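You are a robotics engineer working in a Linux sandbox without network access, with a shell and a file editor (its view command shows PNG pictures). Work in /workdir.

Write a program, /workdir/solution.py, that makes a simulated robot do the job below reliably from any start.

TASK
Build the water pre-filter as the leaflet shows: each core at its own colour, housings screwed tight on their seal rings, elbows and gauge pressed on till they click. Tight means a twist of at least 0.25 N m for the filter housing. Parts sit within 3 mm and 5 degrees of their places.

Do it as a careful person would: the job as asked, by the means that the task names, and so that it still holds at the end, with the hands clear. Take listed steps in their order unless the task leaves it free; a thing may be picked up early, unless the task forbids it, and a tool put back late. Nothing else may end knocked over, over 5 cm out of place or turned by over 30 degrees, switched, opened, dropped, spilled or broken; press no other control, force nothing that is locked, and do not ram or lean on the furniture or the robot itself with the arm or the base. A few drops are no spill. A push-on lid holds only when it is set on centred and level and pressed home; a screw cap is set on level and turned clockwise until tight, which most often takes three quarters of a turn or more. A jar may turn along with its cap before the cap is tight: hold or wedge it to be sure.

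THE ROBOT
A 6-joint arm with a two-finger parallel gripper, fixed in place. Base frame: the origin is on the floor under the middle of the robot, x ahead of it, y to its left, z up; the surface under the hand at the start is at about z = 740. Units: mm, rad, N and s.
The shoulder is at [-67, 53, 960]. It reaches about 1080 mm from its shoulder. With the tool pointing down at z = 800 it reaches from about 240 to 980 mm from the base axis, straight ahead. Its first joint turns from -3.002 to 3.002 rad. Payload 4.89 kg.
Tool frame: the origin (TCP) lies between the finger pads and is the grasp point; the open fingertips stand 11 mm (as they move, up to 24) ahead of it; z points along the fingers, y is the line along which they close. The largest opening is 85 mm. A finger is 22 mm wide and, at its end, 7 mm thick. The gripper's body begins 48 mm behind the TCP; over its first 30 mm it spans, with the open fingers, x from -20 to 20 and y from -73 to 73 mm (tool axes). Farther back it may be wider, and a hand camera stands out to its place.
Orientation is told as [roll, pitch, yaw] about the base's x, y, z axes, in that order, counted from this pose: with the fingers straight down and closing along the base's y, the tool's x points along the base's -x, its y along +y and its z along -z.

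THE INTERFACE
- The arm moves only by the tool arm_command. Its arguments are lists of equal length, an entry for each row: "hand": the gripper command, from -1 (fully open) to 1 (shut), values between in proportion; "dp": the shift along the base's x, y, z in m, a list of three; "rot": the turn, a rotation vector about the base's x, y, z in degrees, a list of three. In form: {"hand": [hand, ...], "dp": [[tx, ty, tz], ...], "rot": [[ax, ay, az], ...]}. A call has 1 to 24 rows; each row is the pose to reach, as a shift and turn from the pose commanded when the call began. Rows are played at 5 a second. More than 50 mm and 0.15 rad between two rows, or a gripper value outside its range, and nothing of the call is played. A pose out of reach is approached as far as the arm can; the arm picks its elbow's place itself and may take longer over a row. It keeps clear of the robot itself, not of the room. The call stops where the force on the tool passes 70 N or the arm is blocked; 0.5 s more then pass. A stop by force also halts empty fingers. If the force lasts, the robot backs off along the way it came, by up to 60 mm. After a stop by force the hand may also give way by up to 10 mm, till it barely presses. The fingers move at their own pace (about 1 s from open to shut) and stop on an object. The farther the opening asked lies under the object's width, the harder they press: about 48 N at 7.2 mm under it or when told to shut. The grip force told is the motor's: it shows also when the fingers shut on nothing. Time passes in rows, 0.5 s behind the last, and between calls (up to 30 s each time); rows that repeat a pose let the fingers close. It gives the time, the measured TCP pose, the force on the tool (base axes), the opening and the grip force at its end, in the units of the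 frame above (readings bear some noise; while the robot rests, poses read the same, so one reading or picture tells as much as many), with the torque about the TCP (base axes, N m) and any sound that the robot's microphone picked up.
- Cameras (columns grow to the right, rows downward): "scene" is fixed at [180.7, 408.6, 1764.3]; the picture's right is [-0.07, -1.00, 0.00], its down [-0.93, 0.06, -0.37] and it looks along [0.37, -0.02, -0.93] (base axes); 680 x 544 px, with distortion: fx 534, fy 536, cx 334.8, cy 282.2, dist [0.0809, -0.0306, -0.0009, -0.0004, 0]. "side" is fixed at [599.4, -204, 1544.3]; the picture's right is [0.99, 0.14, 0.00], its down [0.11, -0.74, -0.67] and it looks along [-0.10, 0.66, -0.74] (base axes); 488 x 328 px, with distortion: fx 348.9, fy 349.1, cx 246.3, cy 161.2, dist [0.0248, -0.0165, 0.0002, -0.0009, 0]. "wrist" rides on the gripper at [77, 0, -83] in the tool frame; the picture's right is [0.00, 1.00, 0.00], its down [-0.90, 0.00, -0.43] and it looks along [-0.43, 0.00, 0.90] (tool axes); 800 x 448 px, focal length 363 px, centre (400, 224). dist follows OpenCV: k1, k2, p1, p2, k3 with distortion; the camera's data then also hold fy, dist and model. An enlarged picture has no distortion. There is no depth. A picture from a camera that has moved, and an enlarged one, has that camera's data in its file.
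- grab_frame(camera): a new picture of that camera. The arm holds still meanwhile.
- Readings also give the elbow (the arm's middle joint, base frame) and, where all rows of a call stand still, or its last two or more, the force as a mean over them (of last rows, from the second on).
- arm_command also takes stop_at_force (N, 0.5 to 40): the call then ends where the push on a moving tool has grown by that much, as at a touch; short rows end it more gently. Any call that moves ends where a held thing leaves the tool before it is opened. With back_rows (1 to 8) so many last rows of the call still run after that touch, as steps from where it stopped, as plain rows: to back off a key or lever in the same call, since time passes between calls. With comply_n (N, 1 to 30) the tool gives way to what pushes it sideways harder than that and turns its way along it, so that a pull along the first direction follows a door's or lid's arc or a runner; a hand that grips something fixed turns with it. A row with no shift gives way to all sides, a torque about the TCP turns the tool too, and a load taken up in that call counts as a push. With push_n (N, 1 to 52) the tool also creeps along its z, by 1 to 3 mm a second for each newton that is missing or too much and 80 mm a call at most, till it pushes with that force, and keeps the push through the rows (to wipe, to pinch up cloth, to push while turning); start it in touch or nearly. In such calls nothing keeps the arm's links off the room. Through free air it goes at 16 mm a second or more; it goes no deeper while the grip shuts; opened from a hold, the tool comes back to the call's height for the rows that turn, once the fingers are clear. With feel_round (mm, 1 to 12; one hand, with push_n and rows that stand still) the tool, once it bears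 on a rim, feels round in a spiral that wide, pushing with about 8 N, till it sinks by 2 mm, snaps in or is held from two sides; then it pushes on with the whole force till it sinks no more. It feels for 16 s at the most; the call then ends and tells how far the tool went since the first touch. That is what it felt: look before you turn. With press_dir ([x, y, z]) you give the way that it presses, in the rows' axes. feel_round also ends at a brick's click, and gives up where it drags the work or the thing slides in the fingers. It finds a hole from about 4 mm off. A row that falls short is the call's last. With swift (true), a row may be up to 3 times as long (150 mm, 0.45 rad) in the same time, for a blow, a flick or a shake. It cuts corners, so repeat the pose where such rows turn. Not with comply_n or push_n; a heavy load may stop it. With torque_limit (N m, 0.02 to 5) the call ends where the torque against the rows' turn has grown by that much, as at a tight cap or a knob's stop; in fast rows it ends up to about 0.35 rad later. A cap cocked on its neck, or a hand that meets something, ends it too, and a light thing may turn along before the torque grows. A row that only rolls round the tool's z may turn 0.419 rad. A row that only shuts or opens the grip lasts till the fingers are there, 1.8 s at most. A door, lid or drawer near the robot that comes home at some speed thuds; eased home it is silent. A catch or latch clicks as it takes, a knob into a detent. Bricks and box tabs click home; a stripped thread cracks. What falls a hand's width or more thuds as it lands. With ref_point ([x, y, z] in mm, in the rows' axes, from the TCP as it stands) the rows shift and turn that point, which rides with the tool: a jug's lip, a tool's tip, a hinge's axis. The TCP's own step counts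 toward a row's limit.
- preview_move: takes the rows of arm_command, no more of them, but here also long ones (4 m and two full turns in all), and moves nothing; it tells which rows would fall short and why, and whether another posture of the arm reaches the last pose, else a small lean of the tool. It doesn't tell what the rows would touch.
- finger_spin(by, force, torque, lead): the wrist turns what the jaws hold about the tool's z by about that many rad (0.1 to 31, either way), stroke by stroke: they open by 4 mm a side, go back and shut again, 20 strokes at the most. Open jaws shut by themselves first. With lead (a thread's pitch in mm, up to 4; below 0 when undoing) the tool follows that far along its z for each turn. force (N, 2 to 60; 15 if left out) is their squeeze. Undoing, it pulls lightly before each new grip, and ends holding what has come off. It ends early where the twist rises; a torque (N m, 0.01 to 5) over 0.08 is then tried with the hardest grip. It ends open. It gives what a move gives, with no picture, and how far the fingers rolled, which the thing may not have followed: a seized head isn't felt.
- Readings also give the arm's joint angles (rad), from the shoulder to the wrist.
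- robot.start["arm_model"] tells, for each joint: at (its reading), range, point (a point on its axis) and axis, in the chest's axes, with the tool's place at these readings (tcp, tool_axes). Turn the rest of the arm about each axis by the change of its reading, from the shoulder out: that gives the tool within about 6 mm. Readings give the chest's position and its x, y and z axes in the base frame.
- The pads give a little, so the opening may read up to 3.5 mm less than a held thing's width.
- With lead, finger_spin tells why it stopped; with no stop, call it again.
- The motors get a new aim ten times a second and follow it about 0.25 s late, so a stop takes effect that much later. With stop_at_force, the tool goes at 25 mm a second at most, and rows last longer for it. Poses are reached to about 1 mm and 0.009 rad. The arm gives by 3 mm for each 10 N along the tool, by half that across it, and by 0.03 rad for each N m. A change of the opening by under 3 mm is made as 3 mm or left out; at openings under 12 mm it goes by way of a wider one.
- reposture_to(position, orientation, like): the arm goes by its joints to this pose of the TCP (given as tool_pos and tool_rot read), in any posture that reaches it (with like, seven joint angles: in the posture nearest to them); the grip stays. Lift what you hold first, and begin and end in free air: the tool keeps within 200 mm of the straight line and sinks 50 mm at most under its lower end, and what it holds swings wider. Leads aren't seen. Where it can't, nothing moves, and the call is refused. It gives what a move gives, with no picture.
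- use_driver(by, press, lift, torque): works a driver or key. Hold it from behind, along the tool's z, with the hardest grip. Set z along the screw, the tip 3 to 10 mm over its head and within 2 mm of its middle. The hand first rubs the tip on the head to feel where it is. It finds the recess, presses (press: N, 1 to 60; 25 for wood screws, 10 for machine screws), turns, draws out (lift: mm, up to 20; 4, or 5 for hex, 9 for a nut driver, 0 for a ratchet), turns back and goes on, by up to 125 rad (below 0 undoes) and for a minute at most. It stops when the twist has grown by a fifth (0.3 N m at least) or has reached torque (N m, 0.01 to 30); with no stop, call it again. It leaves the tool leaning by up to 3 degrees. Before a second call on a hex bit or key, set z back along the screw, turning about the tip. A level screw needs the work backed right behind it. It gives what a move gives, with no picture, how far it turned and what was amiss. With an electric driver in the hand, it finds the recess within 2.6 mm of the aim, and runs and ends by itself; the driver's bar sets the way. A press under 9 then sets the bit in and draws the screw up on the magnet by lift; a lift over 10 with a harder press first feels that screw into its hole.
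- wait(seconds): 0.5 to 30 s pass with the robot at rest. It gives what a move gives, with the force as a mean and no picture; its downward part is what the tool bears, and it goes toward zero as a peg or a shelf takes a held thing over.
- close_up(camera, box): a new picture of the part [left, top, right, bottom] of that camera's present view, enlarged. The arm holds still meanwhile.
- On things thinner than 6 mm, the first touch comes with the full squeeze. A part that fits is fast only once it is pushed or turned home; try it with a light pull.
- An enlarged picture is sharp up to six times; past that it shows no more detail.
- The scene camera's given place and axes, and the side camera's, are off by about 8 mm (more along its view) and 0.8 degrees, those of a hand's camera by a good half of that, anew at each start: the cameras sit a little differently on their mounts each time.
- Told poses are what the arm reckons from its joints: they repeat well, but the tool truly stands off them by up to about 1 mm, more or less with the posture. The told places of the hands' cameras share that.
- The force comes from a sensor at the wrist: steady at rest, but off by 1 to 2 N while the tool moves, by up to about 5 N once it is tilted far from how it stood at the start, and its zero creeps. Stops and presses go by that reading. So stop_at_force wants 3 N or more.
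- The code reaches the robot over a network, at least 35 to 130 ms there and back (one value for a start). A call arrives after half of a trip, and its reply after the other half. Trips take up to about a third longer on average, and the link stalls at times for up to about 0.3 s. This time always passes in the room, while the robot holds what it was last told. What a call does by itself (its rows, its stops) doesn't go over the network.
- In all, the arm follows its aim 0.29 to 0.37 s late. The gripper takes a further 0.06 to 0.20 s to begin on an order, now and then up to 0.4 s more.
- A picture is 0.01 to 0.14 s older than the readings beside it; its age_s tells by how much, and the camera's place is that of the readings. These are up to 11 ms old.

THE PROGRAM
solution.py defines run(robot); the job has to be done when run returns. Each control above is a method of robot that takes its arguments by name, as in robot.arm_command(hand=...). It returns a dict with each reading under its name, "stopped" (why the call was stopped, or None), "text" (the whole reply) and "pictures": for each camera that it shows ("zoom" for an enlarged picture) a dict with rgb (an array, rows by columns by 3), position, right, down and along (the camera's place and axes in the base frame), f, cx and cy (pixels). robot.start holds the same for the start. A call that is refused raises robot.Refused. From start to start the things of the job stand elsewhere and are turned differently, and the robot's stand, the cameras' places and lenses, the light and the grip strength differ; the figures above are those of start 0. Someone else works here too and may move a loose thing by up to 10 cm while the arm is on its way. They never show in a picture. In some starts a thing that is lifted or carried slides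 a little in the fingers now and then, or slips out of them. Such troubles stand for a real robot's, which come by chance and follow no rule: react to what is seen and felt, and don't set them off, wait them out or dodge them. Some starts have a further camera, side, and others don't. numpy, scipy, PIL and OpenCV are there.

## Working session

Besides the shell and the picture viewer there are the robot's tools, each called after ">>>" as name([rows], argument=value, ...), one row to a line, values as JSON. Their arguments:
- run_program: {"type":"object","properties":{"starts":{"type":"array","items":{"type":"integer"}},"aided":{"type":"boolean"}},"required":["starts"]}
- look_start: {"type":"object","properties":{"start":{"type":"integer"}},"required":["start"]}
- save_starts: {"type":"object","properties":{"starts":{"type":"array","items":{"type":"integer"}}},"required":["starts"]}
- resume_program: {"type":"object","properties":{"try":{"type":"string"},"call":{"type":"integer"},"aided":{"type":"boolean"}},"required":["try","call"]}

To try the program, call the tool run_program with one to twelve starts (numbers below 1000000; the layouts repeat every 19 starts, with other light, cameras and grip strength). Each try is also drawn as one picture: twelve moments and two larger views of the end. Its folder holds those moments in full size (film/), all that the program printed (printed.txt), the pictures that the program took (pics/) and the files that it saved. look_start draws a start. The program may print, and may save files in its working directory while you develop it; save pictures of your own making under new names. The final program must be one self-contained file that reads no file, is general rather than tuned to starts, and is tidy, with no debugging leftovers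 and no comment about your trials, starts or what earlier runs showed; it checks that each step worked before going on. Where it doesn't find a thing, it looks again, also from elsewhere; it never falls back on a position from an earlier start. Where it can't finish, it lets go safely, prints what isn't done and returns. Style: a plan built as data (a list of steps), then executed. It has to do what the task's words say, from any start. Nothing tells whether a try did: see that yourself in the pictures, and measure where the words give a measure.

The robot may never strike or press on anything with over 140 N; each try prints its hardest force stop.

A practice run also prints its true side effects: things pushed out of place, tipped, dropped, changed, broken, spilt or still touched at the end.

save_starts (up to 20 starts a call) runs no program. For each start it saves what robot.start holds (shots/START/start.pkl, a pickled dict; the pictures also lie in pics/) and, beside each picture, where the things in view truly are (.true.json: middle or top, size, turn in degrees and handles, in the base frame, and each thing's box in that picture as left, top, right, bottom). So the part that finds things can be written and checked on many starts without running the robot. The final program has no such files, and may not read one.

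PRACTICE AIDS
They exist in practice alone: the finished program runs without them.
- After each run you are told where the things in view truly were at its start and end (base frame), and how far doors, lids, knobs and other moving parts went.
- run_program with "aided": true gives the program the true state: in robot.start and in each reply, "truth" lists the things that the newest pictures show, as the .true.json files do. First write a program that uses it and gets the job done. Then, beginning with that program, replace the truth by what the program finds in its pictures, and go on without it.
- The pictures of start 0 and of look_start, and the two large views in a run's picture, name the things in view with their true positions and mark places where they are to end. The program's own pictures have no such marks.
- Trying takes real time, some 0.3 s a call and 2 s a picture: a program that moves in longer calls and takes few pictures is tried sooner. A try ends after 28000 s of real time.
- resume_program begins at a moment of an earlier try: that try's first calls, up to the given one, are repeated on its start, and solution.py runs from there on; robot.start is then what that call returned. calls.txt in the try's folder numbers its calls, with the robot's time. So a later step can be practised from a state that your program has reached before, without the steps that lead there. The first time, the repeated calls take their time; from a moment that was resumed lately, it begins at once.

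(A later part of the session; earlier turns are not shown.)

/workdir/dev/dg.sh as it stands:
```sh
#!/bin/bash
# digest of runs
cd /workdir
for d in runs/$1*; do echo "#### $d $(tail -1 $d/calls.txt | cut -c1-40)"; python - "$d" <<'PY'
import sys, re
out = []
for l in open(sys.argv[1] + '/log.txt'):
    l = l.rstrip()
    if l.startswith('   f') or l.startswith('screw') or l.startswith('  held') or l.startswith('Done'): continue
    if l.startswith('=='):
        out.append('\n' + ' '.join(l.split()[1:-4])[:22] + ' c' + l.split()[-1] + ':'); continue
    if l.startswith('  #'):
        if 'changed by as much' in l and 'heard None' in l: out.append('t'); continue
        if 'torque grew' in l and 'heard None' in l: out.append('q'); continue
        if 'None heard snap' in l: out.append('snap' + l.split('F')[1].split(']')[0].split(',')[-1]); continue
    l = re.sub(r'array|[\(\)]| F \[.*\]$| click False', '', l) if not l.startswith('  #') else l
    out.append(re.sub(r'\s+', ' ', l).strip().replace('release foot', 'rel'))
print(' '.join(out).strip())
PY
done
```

>>> run_program(starts=[54,55,56,57,58,59,60,61,62,63])

```text
start 54: the program ran to its end; ended at 1137 s after 546 calls; force stops 0; side effects: none; picture: runs/032_start54/film.png
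truly, at the start (base frame, mm): filter manifold middle [516.0, 517.0, 774.0], turned 106.0 degrees; seal ring middle [137.0, 742.0, 754.0], turned -45.0 degrees; white filter core middle [222.0, 827.0, 786.0], turned -45.0 degrees; seal ring middle [190.0, 689.0, 754.0], turned -45.0 degrees; orange filter core middle [275.0, 774.0, 786.0], turned -45.0 degrees; seal ring middle [243.0, 636.0, 754.0], turned -45.0 degrees; black filter core middle [328.0, 721.0, 786.0], turned -45.0 degrees; filter housing middle [685.0, 337.0, 794.0], turned -44.0 degrees; filter housing middle [791.0, 338.0, 794.0], turned -44.0 degrees; filter housing middle [792.0, 232.0, 794.0], turned -44.0 degrees; elbow fitting middle [690.0, 213.0, 761.0], turned -44.0 degrees; elbow fitting middle [733.0, 171.0, 761.0], turned -44.0 degrees; pressure gauge middle [638.0, 267.0, 762.0], turned -44.0 degrees; filter housing tray middle [756.0, 302.0, 748.0], turned -44.0 degrees
truly, at the end (base frame, mm): filter manifold middle [515.0, 517.0, 774.0], turned 106.0 degrees; seal ring middle [527.0, 436.0, 776.0], turned 12.0 degrees; white filter core middle [527.0, 436.0, 830.0], turned 87.0 degrees; seal ring middle [503.0, 514.0, 776.0], turned 16.0 degrees; orange filter core middle [505.0, 514.0, 830.0], turned 87.0 degrees; seal ring middle [481.0, 594.0, 776.0], turned 17.0 degrees; black filter core middle [482.0, 593.0, 830.0], turned 89.0 degrees; filter housing middle [504.0, 514.0, 829.0], turned 127.0 degrees; filter housing middle [526.0, 435.0, 829.0], turned 106.0 degrees; filter housing middle [482.0, 593.0, 829.0], turned 144.0 degrees; elbow fitting middle [460.0, 651.0, 785.0], turned 105.0 degrees; elbow fitting middle [539.0, 375.0, 785.0], turned 106.0 degrees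; pressure gauge middle [586.0, 394.0, 786.0], turned 104.0 degrees; filter housing tray middle [757.0, 302.0, 748.0], turned -44.0 degrees; pre-filter leaflet middle [663.0, 746.0, 873.0], turned -46.0 degrees

start 55: the program ran to its end; ended at 1072 s after 513 calls; force stops 0; side effects: none; picture: runs/032_start55/film.png
truly, at the start (base frame, mm): filter manifold middle [355.0, 500.0, 774.0], turned -120.0 degrees; seal ring middle [100.0, 800.0, 754.0], turned -50.0 degrees; white filter core middle [192.0, 878.0, 786.0], turned -50.0 degrees; seal ring middle [149.0, 743.0, 754.0], turned -50.0 degrees; orange filter core middle [240.0, 821.0, 786.0], turned -50.0 degrees; seal ring middle [198.0, 686.0, 754.0], turned -50.0 degrees; black filter core middle [289.0, 764.0, 786.0], turned -50.0 degrees; filter housing middle [608.0, 417.0, 794.0], turned -45.0 degrees; filter housing middle [714.0, 417.0, 794.0], turned -45.0 degrees; filter housing middle [714.0, 311.0, 794.0], turned -45.0 degrees; elbow fitting middle [611.0, 293.0, 761.0], turned -45.0 degrees; elbow fitting middle [654.0, 251.0, 761.0], turned -45.0 degrees; pressure gauge middle [560.0, 348.0, 762.0], turned -45.0 degrees
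truly, at the end (base frame, mm): filter manifold middle [355.0, 499.0, 774.0], turned -120.0 degrees; seal ring middle [323.0, 423.0, 776.0], turned 151.0 degrees; white filter core middle [406.0, 565.0, 830.0], turned -142.0 degrees; seal ring middle [405.0, 565.0, 776.0], turned 152.0 degrees; orange filter core middle [364.0, 493.0, 830.0], turned -143.0 degrees; seal ring middle [364.0, 494.0, 776.0], turned 151.0 degrees; black filter core middle [323.0, 423.0, 830.0], turned -143.0 degrees; filter housing middle [364.0, 494.0, 829.0], turned -108.0 degrees; filter housing middle [406.0, 565.0, 829.0], turned -130.0 degrees; filter housing middle [323.0, 423.0, 829.0], turned -96.0 degrees; elbow fitting middle [296.0, 368.0, 785.0], turned -121.0 degrees; elbow fitting middle [440.0, 615.0, 785.0], turned -120.0 degrees; pressure gauge middle [394.0, 636.0, 786.0], turned -121.0 degrees; pre-filter leaflet middle [659.0, 777.0, 873.0], turned -45.0 degrees; filter core tray middle [225.0, 808.0, 748.0], turned -50.0 degrees

start 56: the program ran to its end; ended at 1031 s after 520 calls; force stops 0; side effects: none; picture: runs/032_start56/film.png
truly, at the start (base frame, mm): filter manifold middle [339.0, 490.0, 774.0], turned 2.0 degrees; seal ring middle [31.0, 760.0, 754.0], turned -45.0 degrees; white filter core middle [116.0, 845.0, 786.0], turned -45.0 degrees; seal ring middle [85.0, 707.0, 754.0], turned -45.0 degrees; orange filter core middle [169.0, 792.0, 786.0], turned -45.0 degrees; seal ring middle [138.0, 654.0, 754.0], turned -45.0 degrees; black filter core middle [222.0, 739.0, 786.0], turned -45.0 degrees; filter housing middle [567.0, 384.0, 794.0], turned -46.0 degrees; filter housing middle [674.0, 382.0, 794.0],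 turned -46.0 degrees; filter housing middle [672.0, 276.0, 794.0], turned -46.0 degrees; elbow fitting middle [569.0, 260.0, 761.0], turned -46.0 degrees; elbow fitting middle [610.0, 217.0, 761.0], turned -46.0 degrees; pressure gauge middle [518.0, 316.0, 762.0], turned -46.0 degrees; filter core tray middle [155.0, 778.0, 748.0], turned -45.0 degrees
truly, at the end (base frame, mm): filter manifold middle [341.0, 490.0, 774.0], turned 1.0 degrees; seal ring middle [422.0, 503.0, 776.0], turned -87.0 degrees; white filter core middle [258.0, 499.0, 830.0], turned -19.0 degrees; seal ring middle [340.0, 501.0, 776.0], turned -89.0 degrees; orange filter core middle [340.0, 501.0, 830.0], turned -17.0 degrees; seal ring middle [258.0, 499.0, 776.0], turned -86.0 degrees; black filter core middle [422.0, 503.0, 830.0], turned -17.0 degrees; filter housing middle [340.0, 501.0, 829.0], turned 13.0 degrees; filter housing middle [258.0, 499.0, 829.0], turned -2.0 degrees; filter housing middle [422.0, 503.0, 829.0], turned 27.0 degrees; elbow fitting middle [483.0, 509.0, 785.0], turned 1.0 degrees; elbow fitting middle [197.0, 502.0, 785.0], turned 0.0 degrees; pressure gauge middle [204.0, 452.0, 786.0], turned -25.0 degrees

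start 57: the program ran to its end; ended at 635 s after 302 calls; force stops 0; side effects: pf seal1 on the floor; picture: runs/032_start57/film.png
truly, at the start (base frame, mm): filter manifold middle [556.0, 403.0, 774.0], turned 65.0 degrees; seal ring middle [196.0, 662.0, 754.0], turned -31.0 degrees; white filter core middle [258.0, 764.0, 786.0], turned -31.0 degrees; seal ring middle [260.0, 623.0, 754.0], turned -31.0 degrees; orange filter core middle [322.0, 726.0, 786.0], turned -31.0 degrees; seal ring middle [324.0, 584.0, 754.0], turned -31.0 degrees; black filter core middle [386.0, 687.0, 786.0], turned -31.0 degrees; filter housing middle [714.0, 311.0, 794.0], turned -45.0 degrees; filter housing middle [820.0, 311.0, 794.0], turned -45.0 degrees; filter housing middle [820.0, 205.0, 794.0], turned -45.0 degrees; elbow fitting middle [717.0, 187.0, 761.0], turned -45.0 degrees; elbow fitting middle [760.0, 145.0, 761.0], turned -45.0 degrees; pressure gauge middle [666.0, 242.0, 762.0], turned -45.0 degrees; filter core tray middle [311.0, 708.0, 748.0], turned -31.0 degrees
truly, at the end (base frame, mm): filter manifold middle [556.0, 403.0, 774.0], turned 65.0 degrees; seal ring middle [-1212.0, 611.0, 28.0], turned 48.0 degrees; white filter core middle [667.0, 616.0, 776.0], turned -93.0 degrees; seal ring middle [512.0, 334.0, 776.0], turned -26.0 degrees; orange filter core middle [725.0, 552.0, 778.0], turned -86.0 degrees; seal ring middle [546.0, 407.0, 776.0], turned 149.0 degrees; black filter core middle [759.0, 500.0, 777.0], turned -66.0 degrees; filter housing middle [713.0, 311.0, 794.0], turned -48.0 degrees; filter housing middle [820.0, 311.0, 794.0], turned -45.0 degrees; filter housing middle [820.0, 205.0, 794.0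], turned -45.0 degrees; elbow fitting middle [717.0, 187.0, 761.0], turned -45.0 degrees; elbow fitting middle [760.0, 145.0, 761.0], turned -45.0 degrees; pressure gauge middle [666.0, 242.0, 762.0], turned -45.0 degrees; filter core tray middle [633.0, 485.0, 803.0], turned -45.0 degrees; pre-filter leaflet middle [746.0, 713.0, 873.0], turned -45.0 degrees; filter housing tray middle [785.0, 276.0, 748.0], turned -45.0 degrees

start 58: the program ran to its end; ended at 1153 s after 562 calls; force stops 0; side effects: none; picture: runs/032_start58/film.png
truly, at the start (base frame, mm): filter manifold middle [542.0, 538.0, 774.0], turned 15.0 degrees; seal ring middle [178.0, 775.0, 754.0], turned -51.0 degrees; white filter core middle [272.0, 850.0, 786.0], turned -51.0 degrees; seal ring middle [225.0, 717.0, 754.0], turned -51.0 degrees; orange filter core middle [319.0, 792.0, 786.0], turned -51.0 degrees; seal ring middle [272.0, 658.0, 754.0], turned -51.0 degrees; black filter core middle [366.0, 733.0, 786.0], turned -51.0 degrees; filter housing middle [714.0, 382.0, 794.0], turned -45.0 degrees; filter housing middle [820.0, 382.0, 794.0], turned -45.0 degrees; filter housing middle [820.0, 276.0, 794.0], turned -45.0 degrees; elbow fitting middle [717.0, 258.0, 761.0], turned -45.0 degrees; elbow fitting middle [760.0, 215.0, 761.0], turned -45.0 degrees; pressure gauge middle [666.0, 313.0, 762.0], turned -45.0 degrees
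truly, at the end (base frame, mm): filter manifold middle [542.0, 538.0, 774.0], turned 15.0 degrees; seal ring middle [460.0, 527.0, 776.0], turned -174.0 degrees; white filter core middle [460.0, 527.0, 830.0], turned -4.0 degrees; seal ring middle [539.0, 549.0, 776.0], turned -75.0 degrees; orange filter core middle [539.0, 548.0, 830.0], turned -3.0 degrees; seal ring middle [618.0, 570.0, 776.0], turned -72.0 degrees; black filter core middle [619.0, 568.0, 830.0], turned -4.0 degrees; filter housing middle [539.0, 548.0, 829.0], turned 33.0 degrees; filter housing middle [460.0, 527.0, 829.0], turned 27.0 degrees; filter housing middle [618.0, 569.0, 829.0], turned 43.0 degrees; elbow fitting middle [676.0, 589.0, 785.0], turned 15.0 degrees; elbow fitting middle [400.0, 516.0, 785.0], turned 15.0 degrees; pressure gauge middle [417.0, 469.0, 786.0], turned 13.0 degrees

start 59: the program ran to its end; ended at 564 s after 288 calls; force stops 0; side effects: none; picture: runs/032_start59/film.png
truly, at the start (base frame, mm): filter manifold middle [513.0, 553.0, 774.0], turned -167.0 degrees; seal ring middle [224.0, 789.0, 754.0], turned -49.0 degrees; white filter core middle [315.0, 867.0, 786.0], turned -49.0 degrees; seal ring middle [273.0, 732.0, 754.0], turned -49.0 degrees; orange filter core middle [364.0, 811.0, 786.0], turned -49.0 degrees; seal ring middle [322.0, 675.0, 754.0], turned -49.0 degrees; black filter core middle [413.0, 754.0, 786.0], turned -49.0 degrees; filter housing middle [756.0, 399.0, 794.0], turned -44.0 degrees; filter housing middle [862.0, 400.0, 794.0], turned -44.0 degrees; filter housing middle [863.0, 294.0, 794.0], turned -44.0 degrees; elbow fitting middle [760.0, 275.0, 761.0], turned -44.0 degrees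; elbow fitting middle [803.0, 233.0, 761.0], turned -44.0 degrees; pressure gauge middle [708.0, 329.0, 762.0], turned -44.0 degrees
truly, at the end (base frame, mm): filter manifold middle [513.0, 553.0, 774.0], turned -167.0 degrees; seal ring middle [435.0, 525.0, 776.0], turned 104.0 degrees; white filter core middle [596.0, 561.0, 830.0], turned 173.0 degrees; seal ring middle [515.0, 542.0, 776.0], turned 106.0 degrees; orange filter core middle [419.0, 606.0, 757.0], turned -76.0 degrees; seal ring middle [595.0, 560.0, 776.0], turned 104.0 degrees; black filter core middle [413.0, 754.0, 786.0], turned -49.0 degrees; filter housing middle [756.0, 399.0, 794.0], turned -44.0 degrees; filter housing middle [862.0, 400.0, 794.0], turned -44.0 degrees; filter housing middle [863.0, 294.0, 794.0], turned -44.0 degrees; elbow fitting middle [760.0, 275.0, 761.0], turned -44.0 degrees; elbow fitting middle [803.0, 233.0, 761.0], turned -44.0 degrees; pressure gauge middle [708.0, 329.0, 762.0], turned -44.0 degrees; filter core tray middle [349.0, 797.0, 748.0], turned -49.0 degrees

start 60: the program ran to its end; ended at 498 s after 277 calls; force stops 0; side effects: none; picture: runs/032_start60/film.png
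truly, at the start (base frame, mm): filter manifold middle [396.0, 450.0, 774.0], turned -113.0 degrees; seal ring middle [77.0, 765.0, 754.0], turned -53.0 degrees; white filter core middle [173.0, 837.0, 786.0], turned -53.0 degrees; seal ring middle [122.0, 705.0, 754.0], turned -53.0 degrees; orange filter core middle [218.0, 776.0, 786.0], turned -53.0 degrees; seal ring middle [166.0, 645.0, 754.0], turned -53.0 degrees; black filter core middle [263.0, 716.0, 786.0], turned -53.0 degrees; filter housing middle [573.0, 382.0, 794.0], turned -45.0 degrees; filter housing middle [679.0, 382.0, 794.0], turned -45.0 degrees; filter housing middle [679.0, 276.0, 794.0], turned -45.0 degrees; elbow fitting middle [576.0, 258.0, 761.0], turned -45.0 degrees; elbow fitting middle [618.0, 215.0, 761.0], turned -45.0 degrees; pressure gauge middle [525.0, 313.0, 762.0], turned -45.0 degrees; filter housing tray middle [643.0, 346.0, 748.0], turned -45.0 degrees; pre-filter leaflet middle [582.0, 791.0, 873.0], turned -46.0 degrees; filter core tray middle [202.0, 764.0, 748.0], turned -53.0 degrees
truly, at the end (base frame, mm): filter manifold middle [396.0, 450.0, 774.0], turned -113.0 degrees; seal ring middle [406.0, 446.0, 776.0], turned 158.0 degrees; white filter core middle [261.0, 805.0, 761.0], turned 16.0 degrees; seal ring middle [438.0, 521.0, 776.0], turned 158.0 degrees; orange filter core middle [218.0, 776.0, 786.0], turned -53.0 degrees; seal ring middle [373.0, 370.0, 776.0], turned 158.0 degrees; black filter core middle [263.0, 715.0, 786.0], turned -53.0 degrees; filter housing middle [573.0, 382.0, 794.0], turned -45.0 degrees; filter housing middle [679.0, 382.0, 794.0], turned -45.0 degrees; filter housing middle [679.0, 276.0, 794.0], turned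 -45.0 degrees; elbow fitting middle [576.0, 258.0, 761.0], turned -45.0 degrees; elbow fitting middle [618.0, 215.0, 761.0], turned -45.0 degrees; pressure gauge middle [525.0, 313.0, 762.0], turned -45.0 degrees; filter core tray middle [202.0, 764.0, 748.0], turned -53.0 degrees

start 61: the program ran to its end; ended at 1066 s after 534 calls; force stops 0; side effects: none; picture: runs/032_start61/film.png
truly, at the start (base frame, mm): filter manifold middle [434.0, 587.0, 774.0], turned 25.0 degrees; seal ring middle [118.0, 811.0, 754.0], turned -48.0 degrees; white filter core middle [207.0, 890.0, 786.0], turned -48.0 degrees; seal ring middle [167.0, 755.0, 754.0], turned -48.0 degrees; orange filter core middle [257.0, 834.0, 786.0], turned -48.0 degrees; seal ring middle [217.0, 698.0, 754.0], turned -48.0 degrees; black filter core middle [307.0, 778.0, 786.0], turned -48.0 degrees; filter housing middle [643.0, 453.0, 794.0], turned -45.0 degrees; filter housing middle [750.0, 453.0, 794.0], turned -45.0 degrees; filter housing middle [750.0, 346.0, 794.0], turned -45.0 degrees; elbow fitting middle [647.0, 329.0, 761.0], turned -45.0 degrees; elbow fitting middle [689.0, 286.0, 761.0], turned -45.0 degrees; pressure gauge middle [595.0, 383.0, 762.0], turned -45.0 degrees
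truly, at the end (base frame, mm): filter manifold middle [435.0, 587.0, 774.0], turned 25.0 degrees; seal ring middle [505.0, 631.0, 776.0], turned -63.0 degrees; white filter core middle [357.0, 562.0, 830.0], turned 6.0 degrees; seal ring middle [430.0, 597.0, 776.0], turned -60.0 degrees; orange filter core middle [431.0, 596.0, 830.0], turned 7.0 degrees; seal ring middle [356.0, 563.0, 776.0], turned -61.0 degrees; black filter core middle [505.0, 631.0, 830.0], turned 7.0 degrees; filter housing middle [356.0, 562.0, 829.0], turned 6.0 degrees; filter housing middle [431.0, 597.0, 829.0], turned 40.0 degrees; filter housing middle [505.0, 631.0, 829.0], turned 46.0 degrees; elbow fitting middle [558.0, 661.0, 785.0], turned 24.0 degrees; elbow fitting middle [299.0, 540.0, 785.0], turned 26.0 degrees; pressure gauge middle [325.0, 497.0, 786.0], turned 24.0 degrees

start 62: the program ran to its end; ended at 1053 s after 533 calls; force stops 0; side effects: none; picture: runs/032_start62/film.png
truly, at the start (base frame, mm): filter manifold middle [504.0, 611.0, 774.0], turned 51.0 degrees; seal ring middle [159.0, 857.0, 754.0], turned -37.0 degrees; white filter core middle [231.0, 953.0, 786.0], turned -37.0 degrees; seal ring middle [219.0, 812.0, 754.0], turned -37.0 degrees; orange filter core middle [291.0, 908.0, 786.0], turned -37.0 degrees; seal ring middle [280.0, 767.0, 754.0], turned -37.0 degrees; black filter core middle [351.0, 863.0, 786.0], turned -37.0 degrees; filter housing middle [679.0, 488.0, 794.0], turned -45.0 degrees; filter housing middle [785.0, 488.0, 794.0], turned -45.0 degrees; filter housing middle [785.0, 382.0, 794.0], turned -45.0 degrees; elbow fitting middle [682.0, 364.0, 761.0], turned -45.0 degrees; elbow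 fitting middle [725.0, 321.0, 761.0], turned -45.0 degrees; pressure gauge middle [631.0, 419.0, 762.0], turned -45.0 degrees
truly, at the end (base frame, mm): filter manifold middle [504.0, 612.0, 774.0], turned 51.0 degrees; seal ring middle [547.0, 681.0, 776.0], turned -38.0 degrees; white filter core middle [444.0, 555.0, 830.0], turned 32.0 degrees; seal ring middle [495.0, 618.0, 776.0], turned -48.0 degrees; orange filter core middle [496.0, 619.0, 830.0], turned 35.0 degrees; seal ring middle [443.0, 555.0, 776.0], turned -38.0 degrees; black filter core middle [548.0, 682.0, 830.0], turned 32.0 degrees; filter housing middle [496.0, 619.0, 829.0], turned 59.0 degrees; filter housing middle [444.0, 555.0, 829.0], turned 29.0 degrees; filter housing middle [548.0, 682.0, 829.0], turned 72.0 degrees; elbow fitting middle [583.0, 732.0, 785.0], turned 49.0 degrees; elbow fitting middle [401.0, 511.0, 785.0], turned 51.0 degrees; pressure gauge middle [444.0, 483.0, 786.0], turned 50.0 degrees

start 63: the program ran to its end; ended at 1047 s after 526 calls; force stops 0; side effects: none; picture: runs/032_start63/film.png
truly, at the start (base frame, mm): filter manifold middle [529.0, 484.0, 774.0], turned 22.0 degrees; seal ring middle [208.0, 776.0, 754.0], turned -46.0 degrees; white filter core middle [294.0, 859.0, 786.0], turned -46.0 degrees; seal ring middle [260.0, 722.0, 754.0], turned -46.0 degrees; orange filter core middle [346.0, 805.0, 786.0], turned -46.0 degrees; seal ring middle [312.0, 668.0, 754.0], turned -46.0 degrees; black filter core middle [398.0, 752.0, 786.0], turned -46.0 degrees; filter housing middle [714.0, 382.0, 794.0], turned -45.0 degrees; filter housing middle [820.0, 382.0, 794.0], turned -45.0 degrees; filter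 housing middle [820.0, 276.0, 794.0], turned -45.0 degrees; elbow fitting middle [717.0, 258.0, 761.0], turned -45.0 degrees; elbow fitting middle [760.0, 215.0, 761.0], turned -45.0 degrees; pressure gauge middle [666.0, 313.0, 762.0], turned -45.0 degrees
truly, at the end (base frame, mm): filter manifold middle [530.0, 483.0, 774.0], turned 22.0 degrees; seal ring middle [449.0, 463.0, 776.0], turned -68.0 degrees; white filter core middle [450.0, 463.0, 831.0], turned 1.0 degrees; seal ring middle [525.0, 493.0, 776.0], turned -71.0 degrees; orange filter core middle [526.0, 494.0, 831.0], turned 1.0 degrees; seal ring middle [602.0, 523.0, 776.0], turned -67.0 degrees; black filter core middle [602.0, 524.0, 830.0], turned 9.0 degrees; filter housing middle [450.0, 463.0, 829.0], turned 1.0 degrees; filter housing middle [602.0, 524.0, 829.0], turned 42.0 degrees; filter housing middle [526.0, 494.0, 829.0], turned 51.0 degrees; elbow fitting middle [391.0, 445.0, 785.0], turned 21.0 degrees; elbow fitting middle [658.0, 550.0, 785.0], turned 21.0 degrees; pressure gauge middle [415.0, 400.0, 786.0], turned 22.0 degrees
```

```bash
cd /workdir; dev/dg.sh 032_start5[679] | cut -c1-420; dev/dg.sh 032_start60 | cut -c1-420; for s in 54 55 58 61 62 63; do echo "## $s"; grep "TROUBLE\|left the\|thud" runs/032_start$s/log.txt | cut -c1-170; done
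```

```text
#### runs/032_start56 520 1030.9 s arm_command
seal ring at the white c9: rel 52.91 on [-0.57, -0.3 , 0.02], 1.0, 0.1 
seal ring at the orang c44: rel 53.37 on [-0.71, -0.26, -0.02], 0.9, 0.1 
seal ring at the black c76: rel 54.32 on [-0.47, -0.14, -0.05], 1.0, 0.2 
white core c108: t rel 47.18 on [ 0.59, -0.59, -0.34], 0.1, -1.2 
orange core c142: t # 169 stopped in row 12: it sank and bears again, or is held from two sides; heard None [338.7, 503.5, 863.7] F [-0.2, -0.1, 1.0] op 34.5 rel 44.97 on [-0.03, -0.75, -0.77], 0.1, -0.3 
black core c175: t # 204 stopped in row 12: it sank and bears again, or is held from two sides; heard None [421.0, 506.4, 863.6] F [-0.4, -0.4, 1.6] op 34.5 rel 45.17 on [ 0.28, 0.2 , -1.07], 0.1, -0.7 
housing over the white c210: t rel 48.23 q screwed 1085.39 9.4 
housing over the orang c270: t rel 48.08 q screwed 1092.04 9.0 
housing over the black c334: t rel 47.97 q screwed 1088.78 9.2 
elbow at IN c396: t snap 33.7 rel 27.89 on [-0.1 , 0.19, 0.1 ], 0.4, -1.8 click True 
elbow at OUT c437: t # 463 stopped in row 12: it sank and bears again, or is held from two sides; heard None [482.8, 509.9, 810.8] F [0.9, -0.5, 2.9] op 27.9 t snap 24.0 rel 27.25 on [2.03, 0.25, 0.07], 3.1, 0.2 click True 
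pressure gauge c477: t # 506 stopped in row 12: it sank and bears again, or is held from two sides; heard None [204.5, 452.3, 813.3] F [1.1, 0.1, 1.8] op 38.0 t snap 16.3 rel 27.87 on [0.18, 0.05, 0.19], 0.3, 0.0 click True
#### runs/032_start57 302 635.2 s arm_command
seal ring at the white c9: t !! TROUBLE 'the part is not in the fingers', call 25 rel 11.7 rel 53.8 on [ 0.97, -0.4 , 0.3 ], 0.6, 0.2 
seal ring at the orang c63: rel 54.83 on [ 0.1 , -0.52, 0.16], 1.1, 0.5 
seal ring at the black c96: t !! TROUBLE 'the part is not in the fingers', call 117 rel 11.45 t # 159 None heard thud, thud [430.7, 341.2, 1100.6] F [0.2, 0.2, -0.7] op 6.0 !! TROUBLE 'the manifold does not stay in its place', call 172 t rel 7.09 t # 217 stopped in row 10: the held thing left the tool; the commanded pose is heard thud [410.8, 537.8, 925.4] F [-0.1, 0.2, -1.1] op 0.0 !! TROUBLE 'the part is not in the
#### runs/032_start59 288 563.6 s arm_command
seal ring at the white c9: rel 52.41 on [ 0.81, -0.25, -0.45], 1.6, -0.5 
seal ring at the orang c42: rel 53.4 on [ 0.65, -0.05, -0.26], 1.5, 0.3 
seal ring at the black c76: rel 53.47 on [ 0.35, -1.26, -0.26], 1.5, -0.2 
white core c110: rel 46.74 on [-0.44, -0.27, -1.13], 0.1, 1.3 
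orange core c147: !! TROUBLE 'the part is not seen in the fingers', call 164 # 165 stopped in row 19: the held thing left the tool; the commanded pose is heard thud [486.4, 593.7, 977.4] F [0.3, 0.3, 0.1] op 33.3 !! TROUBLE 'the part is not in the fingers', call 166 rel 161.22 !! TROUBLE 'the part was not found', call 197 !! TROUBLE 'the part was not found', call 226 !! TROUBLE 'the part was not found', call 256 !! T
#### runs/032_start60 277 498.1 s arm_command
seal ring at the white c9: rel 55.09 on [ 0.86, -0.7 , -0.16], 1.4, 0.1 
seal ring at the orang c45: rel 54.28 on [ 0.65, -0.55, -0.19], 1.7, -0.1 
seal ring at the black c79: rel 54.36 on [ 0.76, -0.75, -0.18], 1.3, 0.4 
white core c113: !! TROUBLE 'the part is not seen in the fingers', call 128 !! TROUBLE 'the part is not seen in the fingers', call 130 # 131 stopped in row 12: the held thing left the tool; the commanded pose is heard thud [231.4, 768.2, 978.2] F [1.1, -1.1, 0.0] op 33.2 rel -16.07 !! TROUBLE 'the part was not found', call 173 !! TROUBLE 'the part was not found', call 208 !! TROUBLE 'the part was not found', call 240
## 54
## 55
## 58
## 61
## 62
## 63
```

```bash
cd /workdir && awk '/== orange core/{p=1} p' runs/032_start59/log.txt | head -24 | cut -c1-150; echo; awk '/== white core/{p=1} p' runs/032_start60/log.txt | head -24 | cut -c1-150; echo; awk '/== pressure/{p=1} p' runs/032_start56/log.txt | cut -c1-150; echo; head -22 runs/032_start57/log.txt | tail -17| cut -c1-150;  awk '/== seal ring at the black/{p=1} p' runs/032_start57/log.txt | head -24 | cut -c1-150
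```

```text
== orange core t 292.6 call 147
   f057_CORE locate sup 0.99 [413.9  753.99 743.05] d [-0.67  0.02 -0.95] yaw 2.2 tilt 0.1
   f058_CORE locate sup 1.00 [364.8  810.76 743.09] d [ 0.24  0.3  -0.91] yaw 2.7 tilt 0.1
   f059_CORE locate sup 0.98 [364.55 810.29 742.98] d [-0.26  0.53 -0.11] yaw 0.8 tilt 0.1
   f060_CORE locate sup 0.99 [364.41 810.22 742.93] d [-0.14 -0.07 -0.06] yaw 2.3 tilt 0.1
   f061_CORE in_fingers sup 0.37 [  0.12   0.14 -78.6 ] d [ 0.05 -0.11 -0.82] yaw -56.9 tilt 0.1
   f062_CORE in_fingers sup 0.50 [ -5.08   0.26 -86.16] d [-0.86  0.01 -5.39] yaw -67.3 tilt 2.7
   f063_CORE in_fingers sup 0.30 [  2.43   0.07 -84.77] d [-1.61 -0.18 -4.76] yaw -57.9 tilt 3.9
   f064_CORE in_fingers sup 0.37 [ -3.04   0.11 -85.74] d [-0.86 -0.14 -5.71] yaw -57.0 tilt 6.4
   f065_CORE in_fingers sup 0.22 [ 27.15  -5.35 -71.35] d [-1.21 -1.31  6.39] yaw -59.2 tilt 19.5
   f066_CORE in_fingers sup 0.35 [ -8.05  -1.32 -80.2 ] d [ 1.32 -0.71 -2.42] yaw -57.8 tilt 13.2
!! TROUBLE ('the part is not seen in the fingers',) call 164
  # 165 stopped in row 19: the held thing left the tool; the commanded pose is heard thud [486.4, 593.7, 977.4] F [0.3, 0.3, 0.1] op 33.3
!! TROUBLE ('the part is not in the fingers',) call 166
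  release foot 161.22 F [0.1 0.5 0.3]
   f067_CORE locate sup 0.99 [414.28 754.13 743.25] d [ 0.41  0.16 -0.75] yaw 0.2 tilt 0.2
   f068_CORE locate sup 0.99 [413.91 754.02 743.3 ] d [ 0.37  1.14 -0.7 ] yaw 0.3 tilt 0.2
   f069_CORE locate sup 0.99 [414.22 754.34 743.07] d [-0.09  0.39 -0.93] yaw -1.3 tilt 0.2
   f070_MANIFOLD match_manifold sup 0.30 [541.26 485.33 740.  ] d [-4.12 -2.69 -0.  ] yaw -142.4 tilt 0.0
   f071_CORE locate sup 1.00 [416.27 754.67 742.48] d [ 1.12 -0.12 -1.52] yaw 3.9 tilt 1.5
   f072_CORE locate sup 0.30 [852.51 919.93 744.16] d [-0.46 -1.68  0.16] yaw 1.3 tilt 0.4
   f073_CORE locate sup 0.21 [797.58 634.85 744.45] d [0.02 0.22 0.45] yaw -1.2 tilt 0.0
   f074_CORE locate sup 0.99 [413.83 754.03 743.21] d [ 0.69  0.52 -0.79] yaw -0.4 tilt 0.2
!! TROUBLE ('the part was not found',) call 197

== white core t 213.9 call 113
   f041_CORE locate sup 0.99 [175.27 836.47 743.47] d [ 0.25 -0.22 -0.53] yaw 0.2 tilt 0.2
   f042_CORE locate sup 1.00 [175.03 835.54 743.18] d [-0.24  0.08 -0.3 ] yaw 2.5 tilt 0.2
   f043_CORE locate sup 0.97 [174.91 835.39 743.23] d [-0.12  0.28  0.05] yaw 1.5 tilt 0.2
   f044_CORE in_fingers sup 0.37 [  0.43  -1.1  -79.41] d [ 1.1  -1.25 -1.54] yaw -51.1 tilt 0.5
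   f045_CORE in_fingers sup 0.34 [ -6.26   0.9  -85.65] d [ 0.41  0.75 -4.77] yaw -56.3 tilt 3.4
   f046_CORE in_fingers sup 0.34 [  3.11  -1.2  -85.83] d [-0.21  0.37 -5.62] yaw -57.2 tilt 3.0
   f047_CORE in_fingers sup 0.37 [ -1.42  -0.47 -75.68] d [-1.92  1.09  4.34] yaw -58.5 tilt 6.8
   f048_CORE in_fingers sup 0.15 [ 33.57 -11.05 -79.44] d [ 1.6  -0.06 -1.4 ] yaw -58.0 tilt 16.1
   f049_CORE in_fingers sup 0.41 [ -8.95  -1.23 -79.36] d [ 1.16  0.33 -1.69] yaw -60.6 tilt 17.0
!! TROUBLE ('the part is not seen in the fingers',) call 128
   f050_CORE in_fingers sup 0.43 [  0.36  -1.13 -79.74] d [ 1.03 -1.28 -1.87] yaw -52.4 tilt 0.4
   f051_CORE in_fingers sup 0.46 [  0.76  -0.73 -81.62] d [-1.14 -0.02 -0.75] yaw -58.7 tilt 1.7
   f052_CORE in_fingers sup 0.31 [  2.69  -1.29 -82.91] d [-2.34  0.28 -2.7 ] yaw -57.8 tilt 4.0
   f053_CORE in_fingers sup 0.40 [ -3.59  -0.36 -77.86] d [-4.09  1.21  2.17] yaw -56.8 tilt 9.6
   f054_CORE in_fingers sup 0.26 [ 37.3    5.85 -81.  ] d [ 4.48 -0.3  -2.96] yaw -58.6 tilt 15.9
   f055_CORE in_fingers sup 0.41 [ -9.51  -1.24 -82.48] d [ 4.03  1.18 -4.8 ] yaw -59.6 tilt 17.7
!! TROUBLE ('the part is not seen in the fingers',) call 130
  # 131 stopped in row 12: the held thing left the tool; the commanded pose is heard thud [231.4, 768.2, 978.2] F [1.1, -1.1, 0.0] op 33.2
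  release foot -16.07 F [-0.2 -0.6  0.2]
   f056_CORE locate sup 0.92 [265.43 715.72 743.17] d [ 0.95  0.26 -0.83] yaw 3.5 tilt 0.2
   f057_CORE locate sup 0.98 [220.55 776.67 743.45] d [ 0.56 -0.3  -0.55] yaw -1.1 tilt 0.1
   f058_MANIFOLD match_manifold sup 0.37 [442.08 519.22 740.04] d [ 0.03 -0.2   0.04] yaw -113.8 tilt 0.0
   f059_CORE locate sup 0.18 [757.33 342.09 743.85] d [-1.25 -0.36 -0.15] yaw 1.0 tilt 0.0

== pressure gauge t 952.9 call 477
   f131_GAUGE locate sup 0.79 [520.13 315.86 743.9 ] d [-0.02  0.05 -0.1 ] yaw -19.0 tilt 0.0
   f132_GAUGE locate sup 0.78 [519.3  316.15 743.95] d [ 0.17 -0.11  0.05] yaw -19.0 tilt 0.2
   f133_GAUGE locate sup 0.83 [519.3  316.16 743.75] d [-0.    0.01 -0.2 ] yaw -19.0 tilt 0.1
   f134_GAUGE in_fingers sup 0.86 [  0.82   0.5  -44.19] d [ 0.07  0.37 -0.14] yaw -64.9 tilt 0.6
  held [  0.82   0.5  -44.19] [  0.61  -0.01 -64.93] op 38.0 52.2
   f135_GAUGE in_fingers sup 0.85 [  0.74   0.48 -44.13] d [-0.08 -0.02  0.06] yaw -65.0 tilt 0.6
   f136_GAUGE in_fingers sup 0.85 [  0.75   0.47 -44.14] d [-2.25 -0.43  3.05] yaw -65.0 tilt 0.5
   f137_GAUGE in_fingers sup 0.85 [  0.81   0.46 -44.08] d [-6.72 -0.04  2.56] yaw -65.0 tilt 0.7
   f138_GAUGE in_fingers sup 0.99 [  0.7    0.65 -44.17] d [ 1.81 -1.45  2.7 ] yaw -91.7 tilt 0.7
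   f139_GAUGE in_fingers sup 0.85 [  0.9    0.41 -44.02] d [-11.78   0.71   1.23] yaw -65.1 tilt 0.9
   f140_GAUGE in_fingers sup 0.86 [  0.61   0.54 -44.22] d [6.57 0.04 1.48] yaw -64.9 tilt 0.4
  held [  0.74   0.48 -44.13] [  0.56  -0.03 -64.97] op 38.0 52.5
   f141_MANIFOLD match_manifold sup 1.00 [341.54 501.56 740.19] d [-0.57  0.17  0.19] yaw 1.5 tilt 0.0
   f142_GAUGE in_fingers sup 0.85 [  0.74   0.42 -44.13] d [-0.   -0.06  0.  ] yaw -65.0 tilt 0.5
   f143_GAUGE in_fingers sup 0.85 [  0.74   0.44 -44.14] d [-2.18 -0.43  2.99] yaw -65.0 tilt 0.5
   f144_GAUGE in_fingers sup 0.84 [  0.81   0.4  -44.09] d [-6.63 -0.08  2.51] yaw -65.1 tilt 0.7
   f145_GAUGE in_fingers sup 0.99 [  0.68   0.62 -44.15] d [ 1.86 -1.    2.65] yaw -91.7 tilt 0.6
   f146_GAUGE in_fingers sup 0.85 [  0.88   0.37 -44.02] d [-11.71   0.69   1.19] yaw -65.1 tilt 0.9
   f147_GAUGE in_fingers sup 0.49 [ -2.3    0.45 -47.18] d [ 4.98  1.63 -1.55] yaw -63.1 tilt 8.5
  held [  0.74   0.42 -44.13] [  0.5   -0.14 -65.04] op 38.0 52.0
   f148_MANIFOLD match_manifold sup 1.00 [341.27 501.58 740.24] d [-0.27  0.01  0.24] yaw 1.5 tilt 0.0
  # 505 stopped in row 24: the force on the tool changed by as much as was ask heard None [205.1, 450.9, 825.8] F [1.1, 0.3, 1.3] op 38.0
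  # 506 stopped in row 12: it sank and bears again, or is held from two sides; heard None [204.5, 452.3, 813.3] F [1.1, 0.1, 1.8] op 38.0
  # 508 stopped in row 12: the force on the tool changed by as much as was ask heard None [204.7, 452.3, 813.3] F [1.0, 0.1, 1.2] op 38.0
  # 511 None heard snap [203.9, 452.1, 812.0] F [-2.6, -3.5, 16.3] op 38.0
  release foot 27.87 F [-2.23  1.99 -1.37]
   f149_MANIFOLD match_manifold sup 1.00 [341.27 501.15 740.24] d [0.   0.27 0.24] yaw 1.5 tilt 0.0
   f150_GAUGE seen_on sup 0.84 [204.7  451.62 768.19] d [0.18 0.06 0.19] yaw 1.5 tilt 0.3
  on (array([0.18, 0.05, 0.19]), 0.3, 0.0) click True
Done: pressure gauge

== seal ring at the white label t 27.8 call 9
   f006_RING locate sup 0.97 [195.57 660.36 752.96] d [0.76 0.05 0.96] yaw 0.5 tilt 0.5
   f007_RING locate sup 1.00 [195.35 660.99 752.42] d [-0.22  0.63 -0.54] yaw 0.4 tilt 1.2
   f008_RING locate sup 1.00 [194.98 661.05 751.7 ] d [ 0.06  0.48 -0.72] yaw 0.8 tilt 0.5
  # 23 stopped in row 8: the force on the tool changed by as much as was aske heard None [175.3, 631.2, 777.1] F [0.2, 0.6, -0.4] op 14.8
!! TROUBLE ('the part is not in the fingers',) call 25
  release foot 11.7 F [ 0.8  0.9 -1.5]
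   f009_RING locate sup 1.00 [260.92 620.04 753.74] d [ 0.83 -1.5   1.74] yaw 0.2 tilt 0.6
   f010_RING locate sup 1.00 [259.69 622.7  752.26] d [-0.23  0.66 -1.48] yaw 0.4 tilt 1.4
   f011_RING locate sup 1.00 [259.16 622.67 751.53] d [-0.1  -0.03 -0.73] yaw 1.1 tilt 0.3
   f012_RING in_fingers sup 0.97 [  1.47  24.12 -19.77] d [ 1.39 -0.91 -1.15] yaw -145.1 tilt 0.5
  held [  1.47  24.12 -19.77] [  -0.3    -0.45 -145.15] op 6.0 56.1
   f013_RING in_fingers sup 0.97 [  1.57  24.26 -19.98] d [ 0.1   0.14 -0.21] yaw -144.8 tilt 0.5
  held [  1.57  24.26 -19.98] [  -0.37   -0.37 -144.78] op 6.0 55.5
   f014_MANIFOLD match_manifold sup 0.92 [546.04 406.63 740.59] d [ 0.05 -0.19  0.59] yaw 64.9 tilt 0.1
   f015_RING in_fingers sup 0.99 [  1.3   24.12 -19.75] d [-0.27 -0.14  0.23] yaw -145.0 tilt 0.9
  held [  1.3   24.12 -19.75] [  -0.65   -0.54 -144.99] op 6.0 55.9
== seal ring at the black label t 185.9 call 96
   f044_RING locate sup 0.00 [638.89 500.35 752.  ] d [0. 0. 0.] yaw 0.0 tilt 0.0
   f045_RING locate sup 0.00 [639.84 492.92 752.  ] d [0. 0. 0.] yaw 0.0 tilt 20.0
   f046_RING locate sup 0.00 [637.31 494.19 752.  ] d [0. 0. 0.] yaw 0.0 tilt 20.0
   f047_RING locate sup 0.00 [624.61 503.08 752.  ] d [0. 0. 0.] yaw 0.0 tilt 20.0
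   f048_RING locate sup 0.00 [639.84 491.65 752.  ] d [0. 0. 0.] yaw 0.0 tilt 20.0
   f049_RING locate sup 0.10 [638.39 496.47 752.5 ] d [-0.19  2.28  0.5 ] yaw 1.9 tilt 25.1
   f050_RING locate sup 0.00 [624.61 495.46 752.  ] d [0. 0. 0.] yaw 0.0 tilt 20.0
   f051_RING locate sup 1.00 [189.71 650.8  752.11] d [0.13 0.05 0.11] yaw 1.3 tilt 0.5
   f052_RING locate sup 1.00 [189.61 651.6  751.94] d [-0.1  -0.2  -0.16] yaw 1.0 tilt 0.6
   f053_RING locate sup 1.00 [190.45 652.14 751.45] d [-0.02  0.12 -0.49] yaw 1.6 tilt 0.6
  # 115 stopped in row 11: the force on the tool changed by as much as was ask heard None [209.3, 621.7, 775.2] F [-0.4, 0.0, -0.4] op 14.8
!! TROUBLE ('the part is not in the fingers',) call 117
  release foot 11.45 F [-0.5  0.7 -0.6]
   f054_RING locate sup 1.00 [194.12 642.62 750.01] d [ 0.56  0.32 -1.99] yaw -0.5 tilt 6.0
   f055_RING locate sup 1.00 [194.07 644.27 749.05] d [-0.05  0.65 -0.96] yaw 0.3 tilt 10.6
   f056_RING locate sup 1.00 [193.42 644.58 748.56] d [-0.22  0.31 -0.5 ] yaw 0.1 tilt 10.0
  # 140 stopped in row 18: the force on the tool changed by as much as was ask heard None [210.2, 675.6, 767.2] F [-0.6, -0.2, -0.1] op 14.8
   f057_RING in_fingers sup 0.96 [  0.33  24.09 -15.07] d [-0.02 -1.14  4.5 ] yaw -149.4 tilt 5.9
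  held [  0.33  24.09 -15.07] [   4.35    3.98 -149.23] op 6.5 56.9
   f058_RING in_fingers sup 0.63 [  0.32  24.08 -16.67] d [-0.02 -0.01 -1.6 ] yaw -150.4 tilt 7.8
   f059_RING in_fingers sup 0.99 [  0.23  23.57 -18.29] d [-0.1   1.19 -0.21] yaw -150.7 tilt 9.0
   f060_RING in_fingers sup 0.99 [  0.27  23.6  -18.31] d [-1.3  -0.5  -0.43] yaw -152.1 tilt 9.2
   f061_RING in_fingers sup 0.97 [  0.14  23.52 -18.17] d [ 0.19  0.28 -0.2 ] yaw -148.7 tilt 8.8
```

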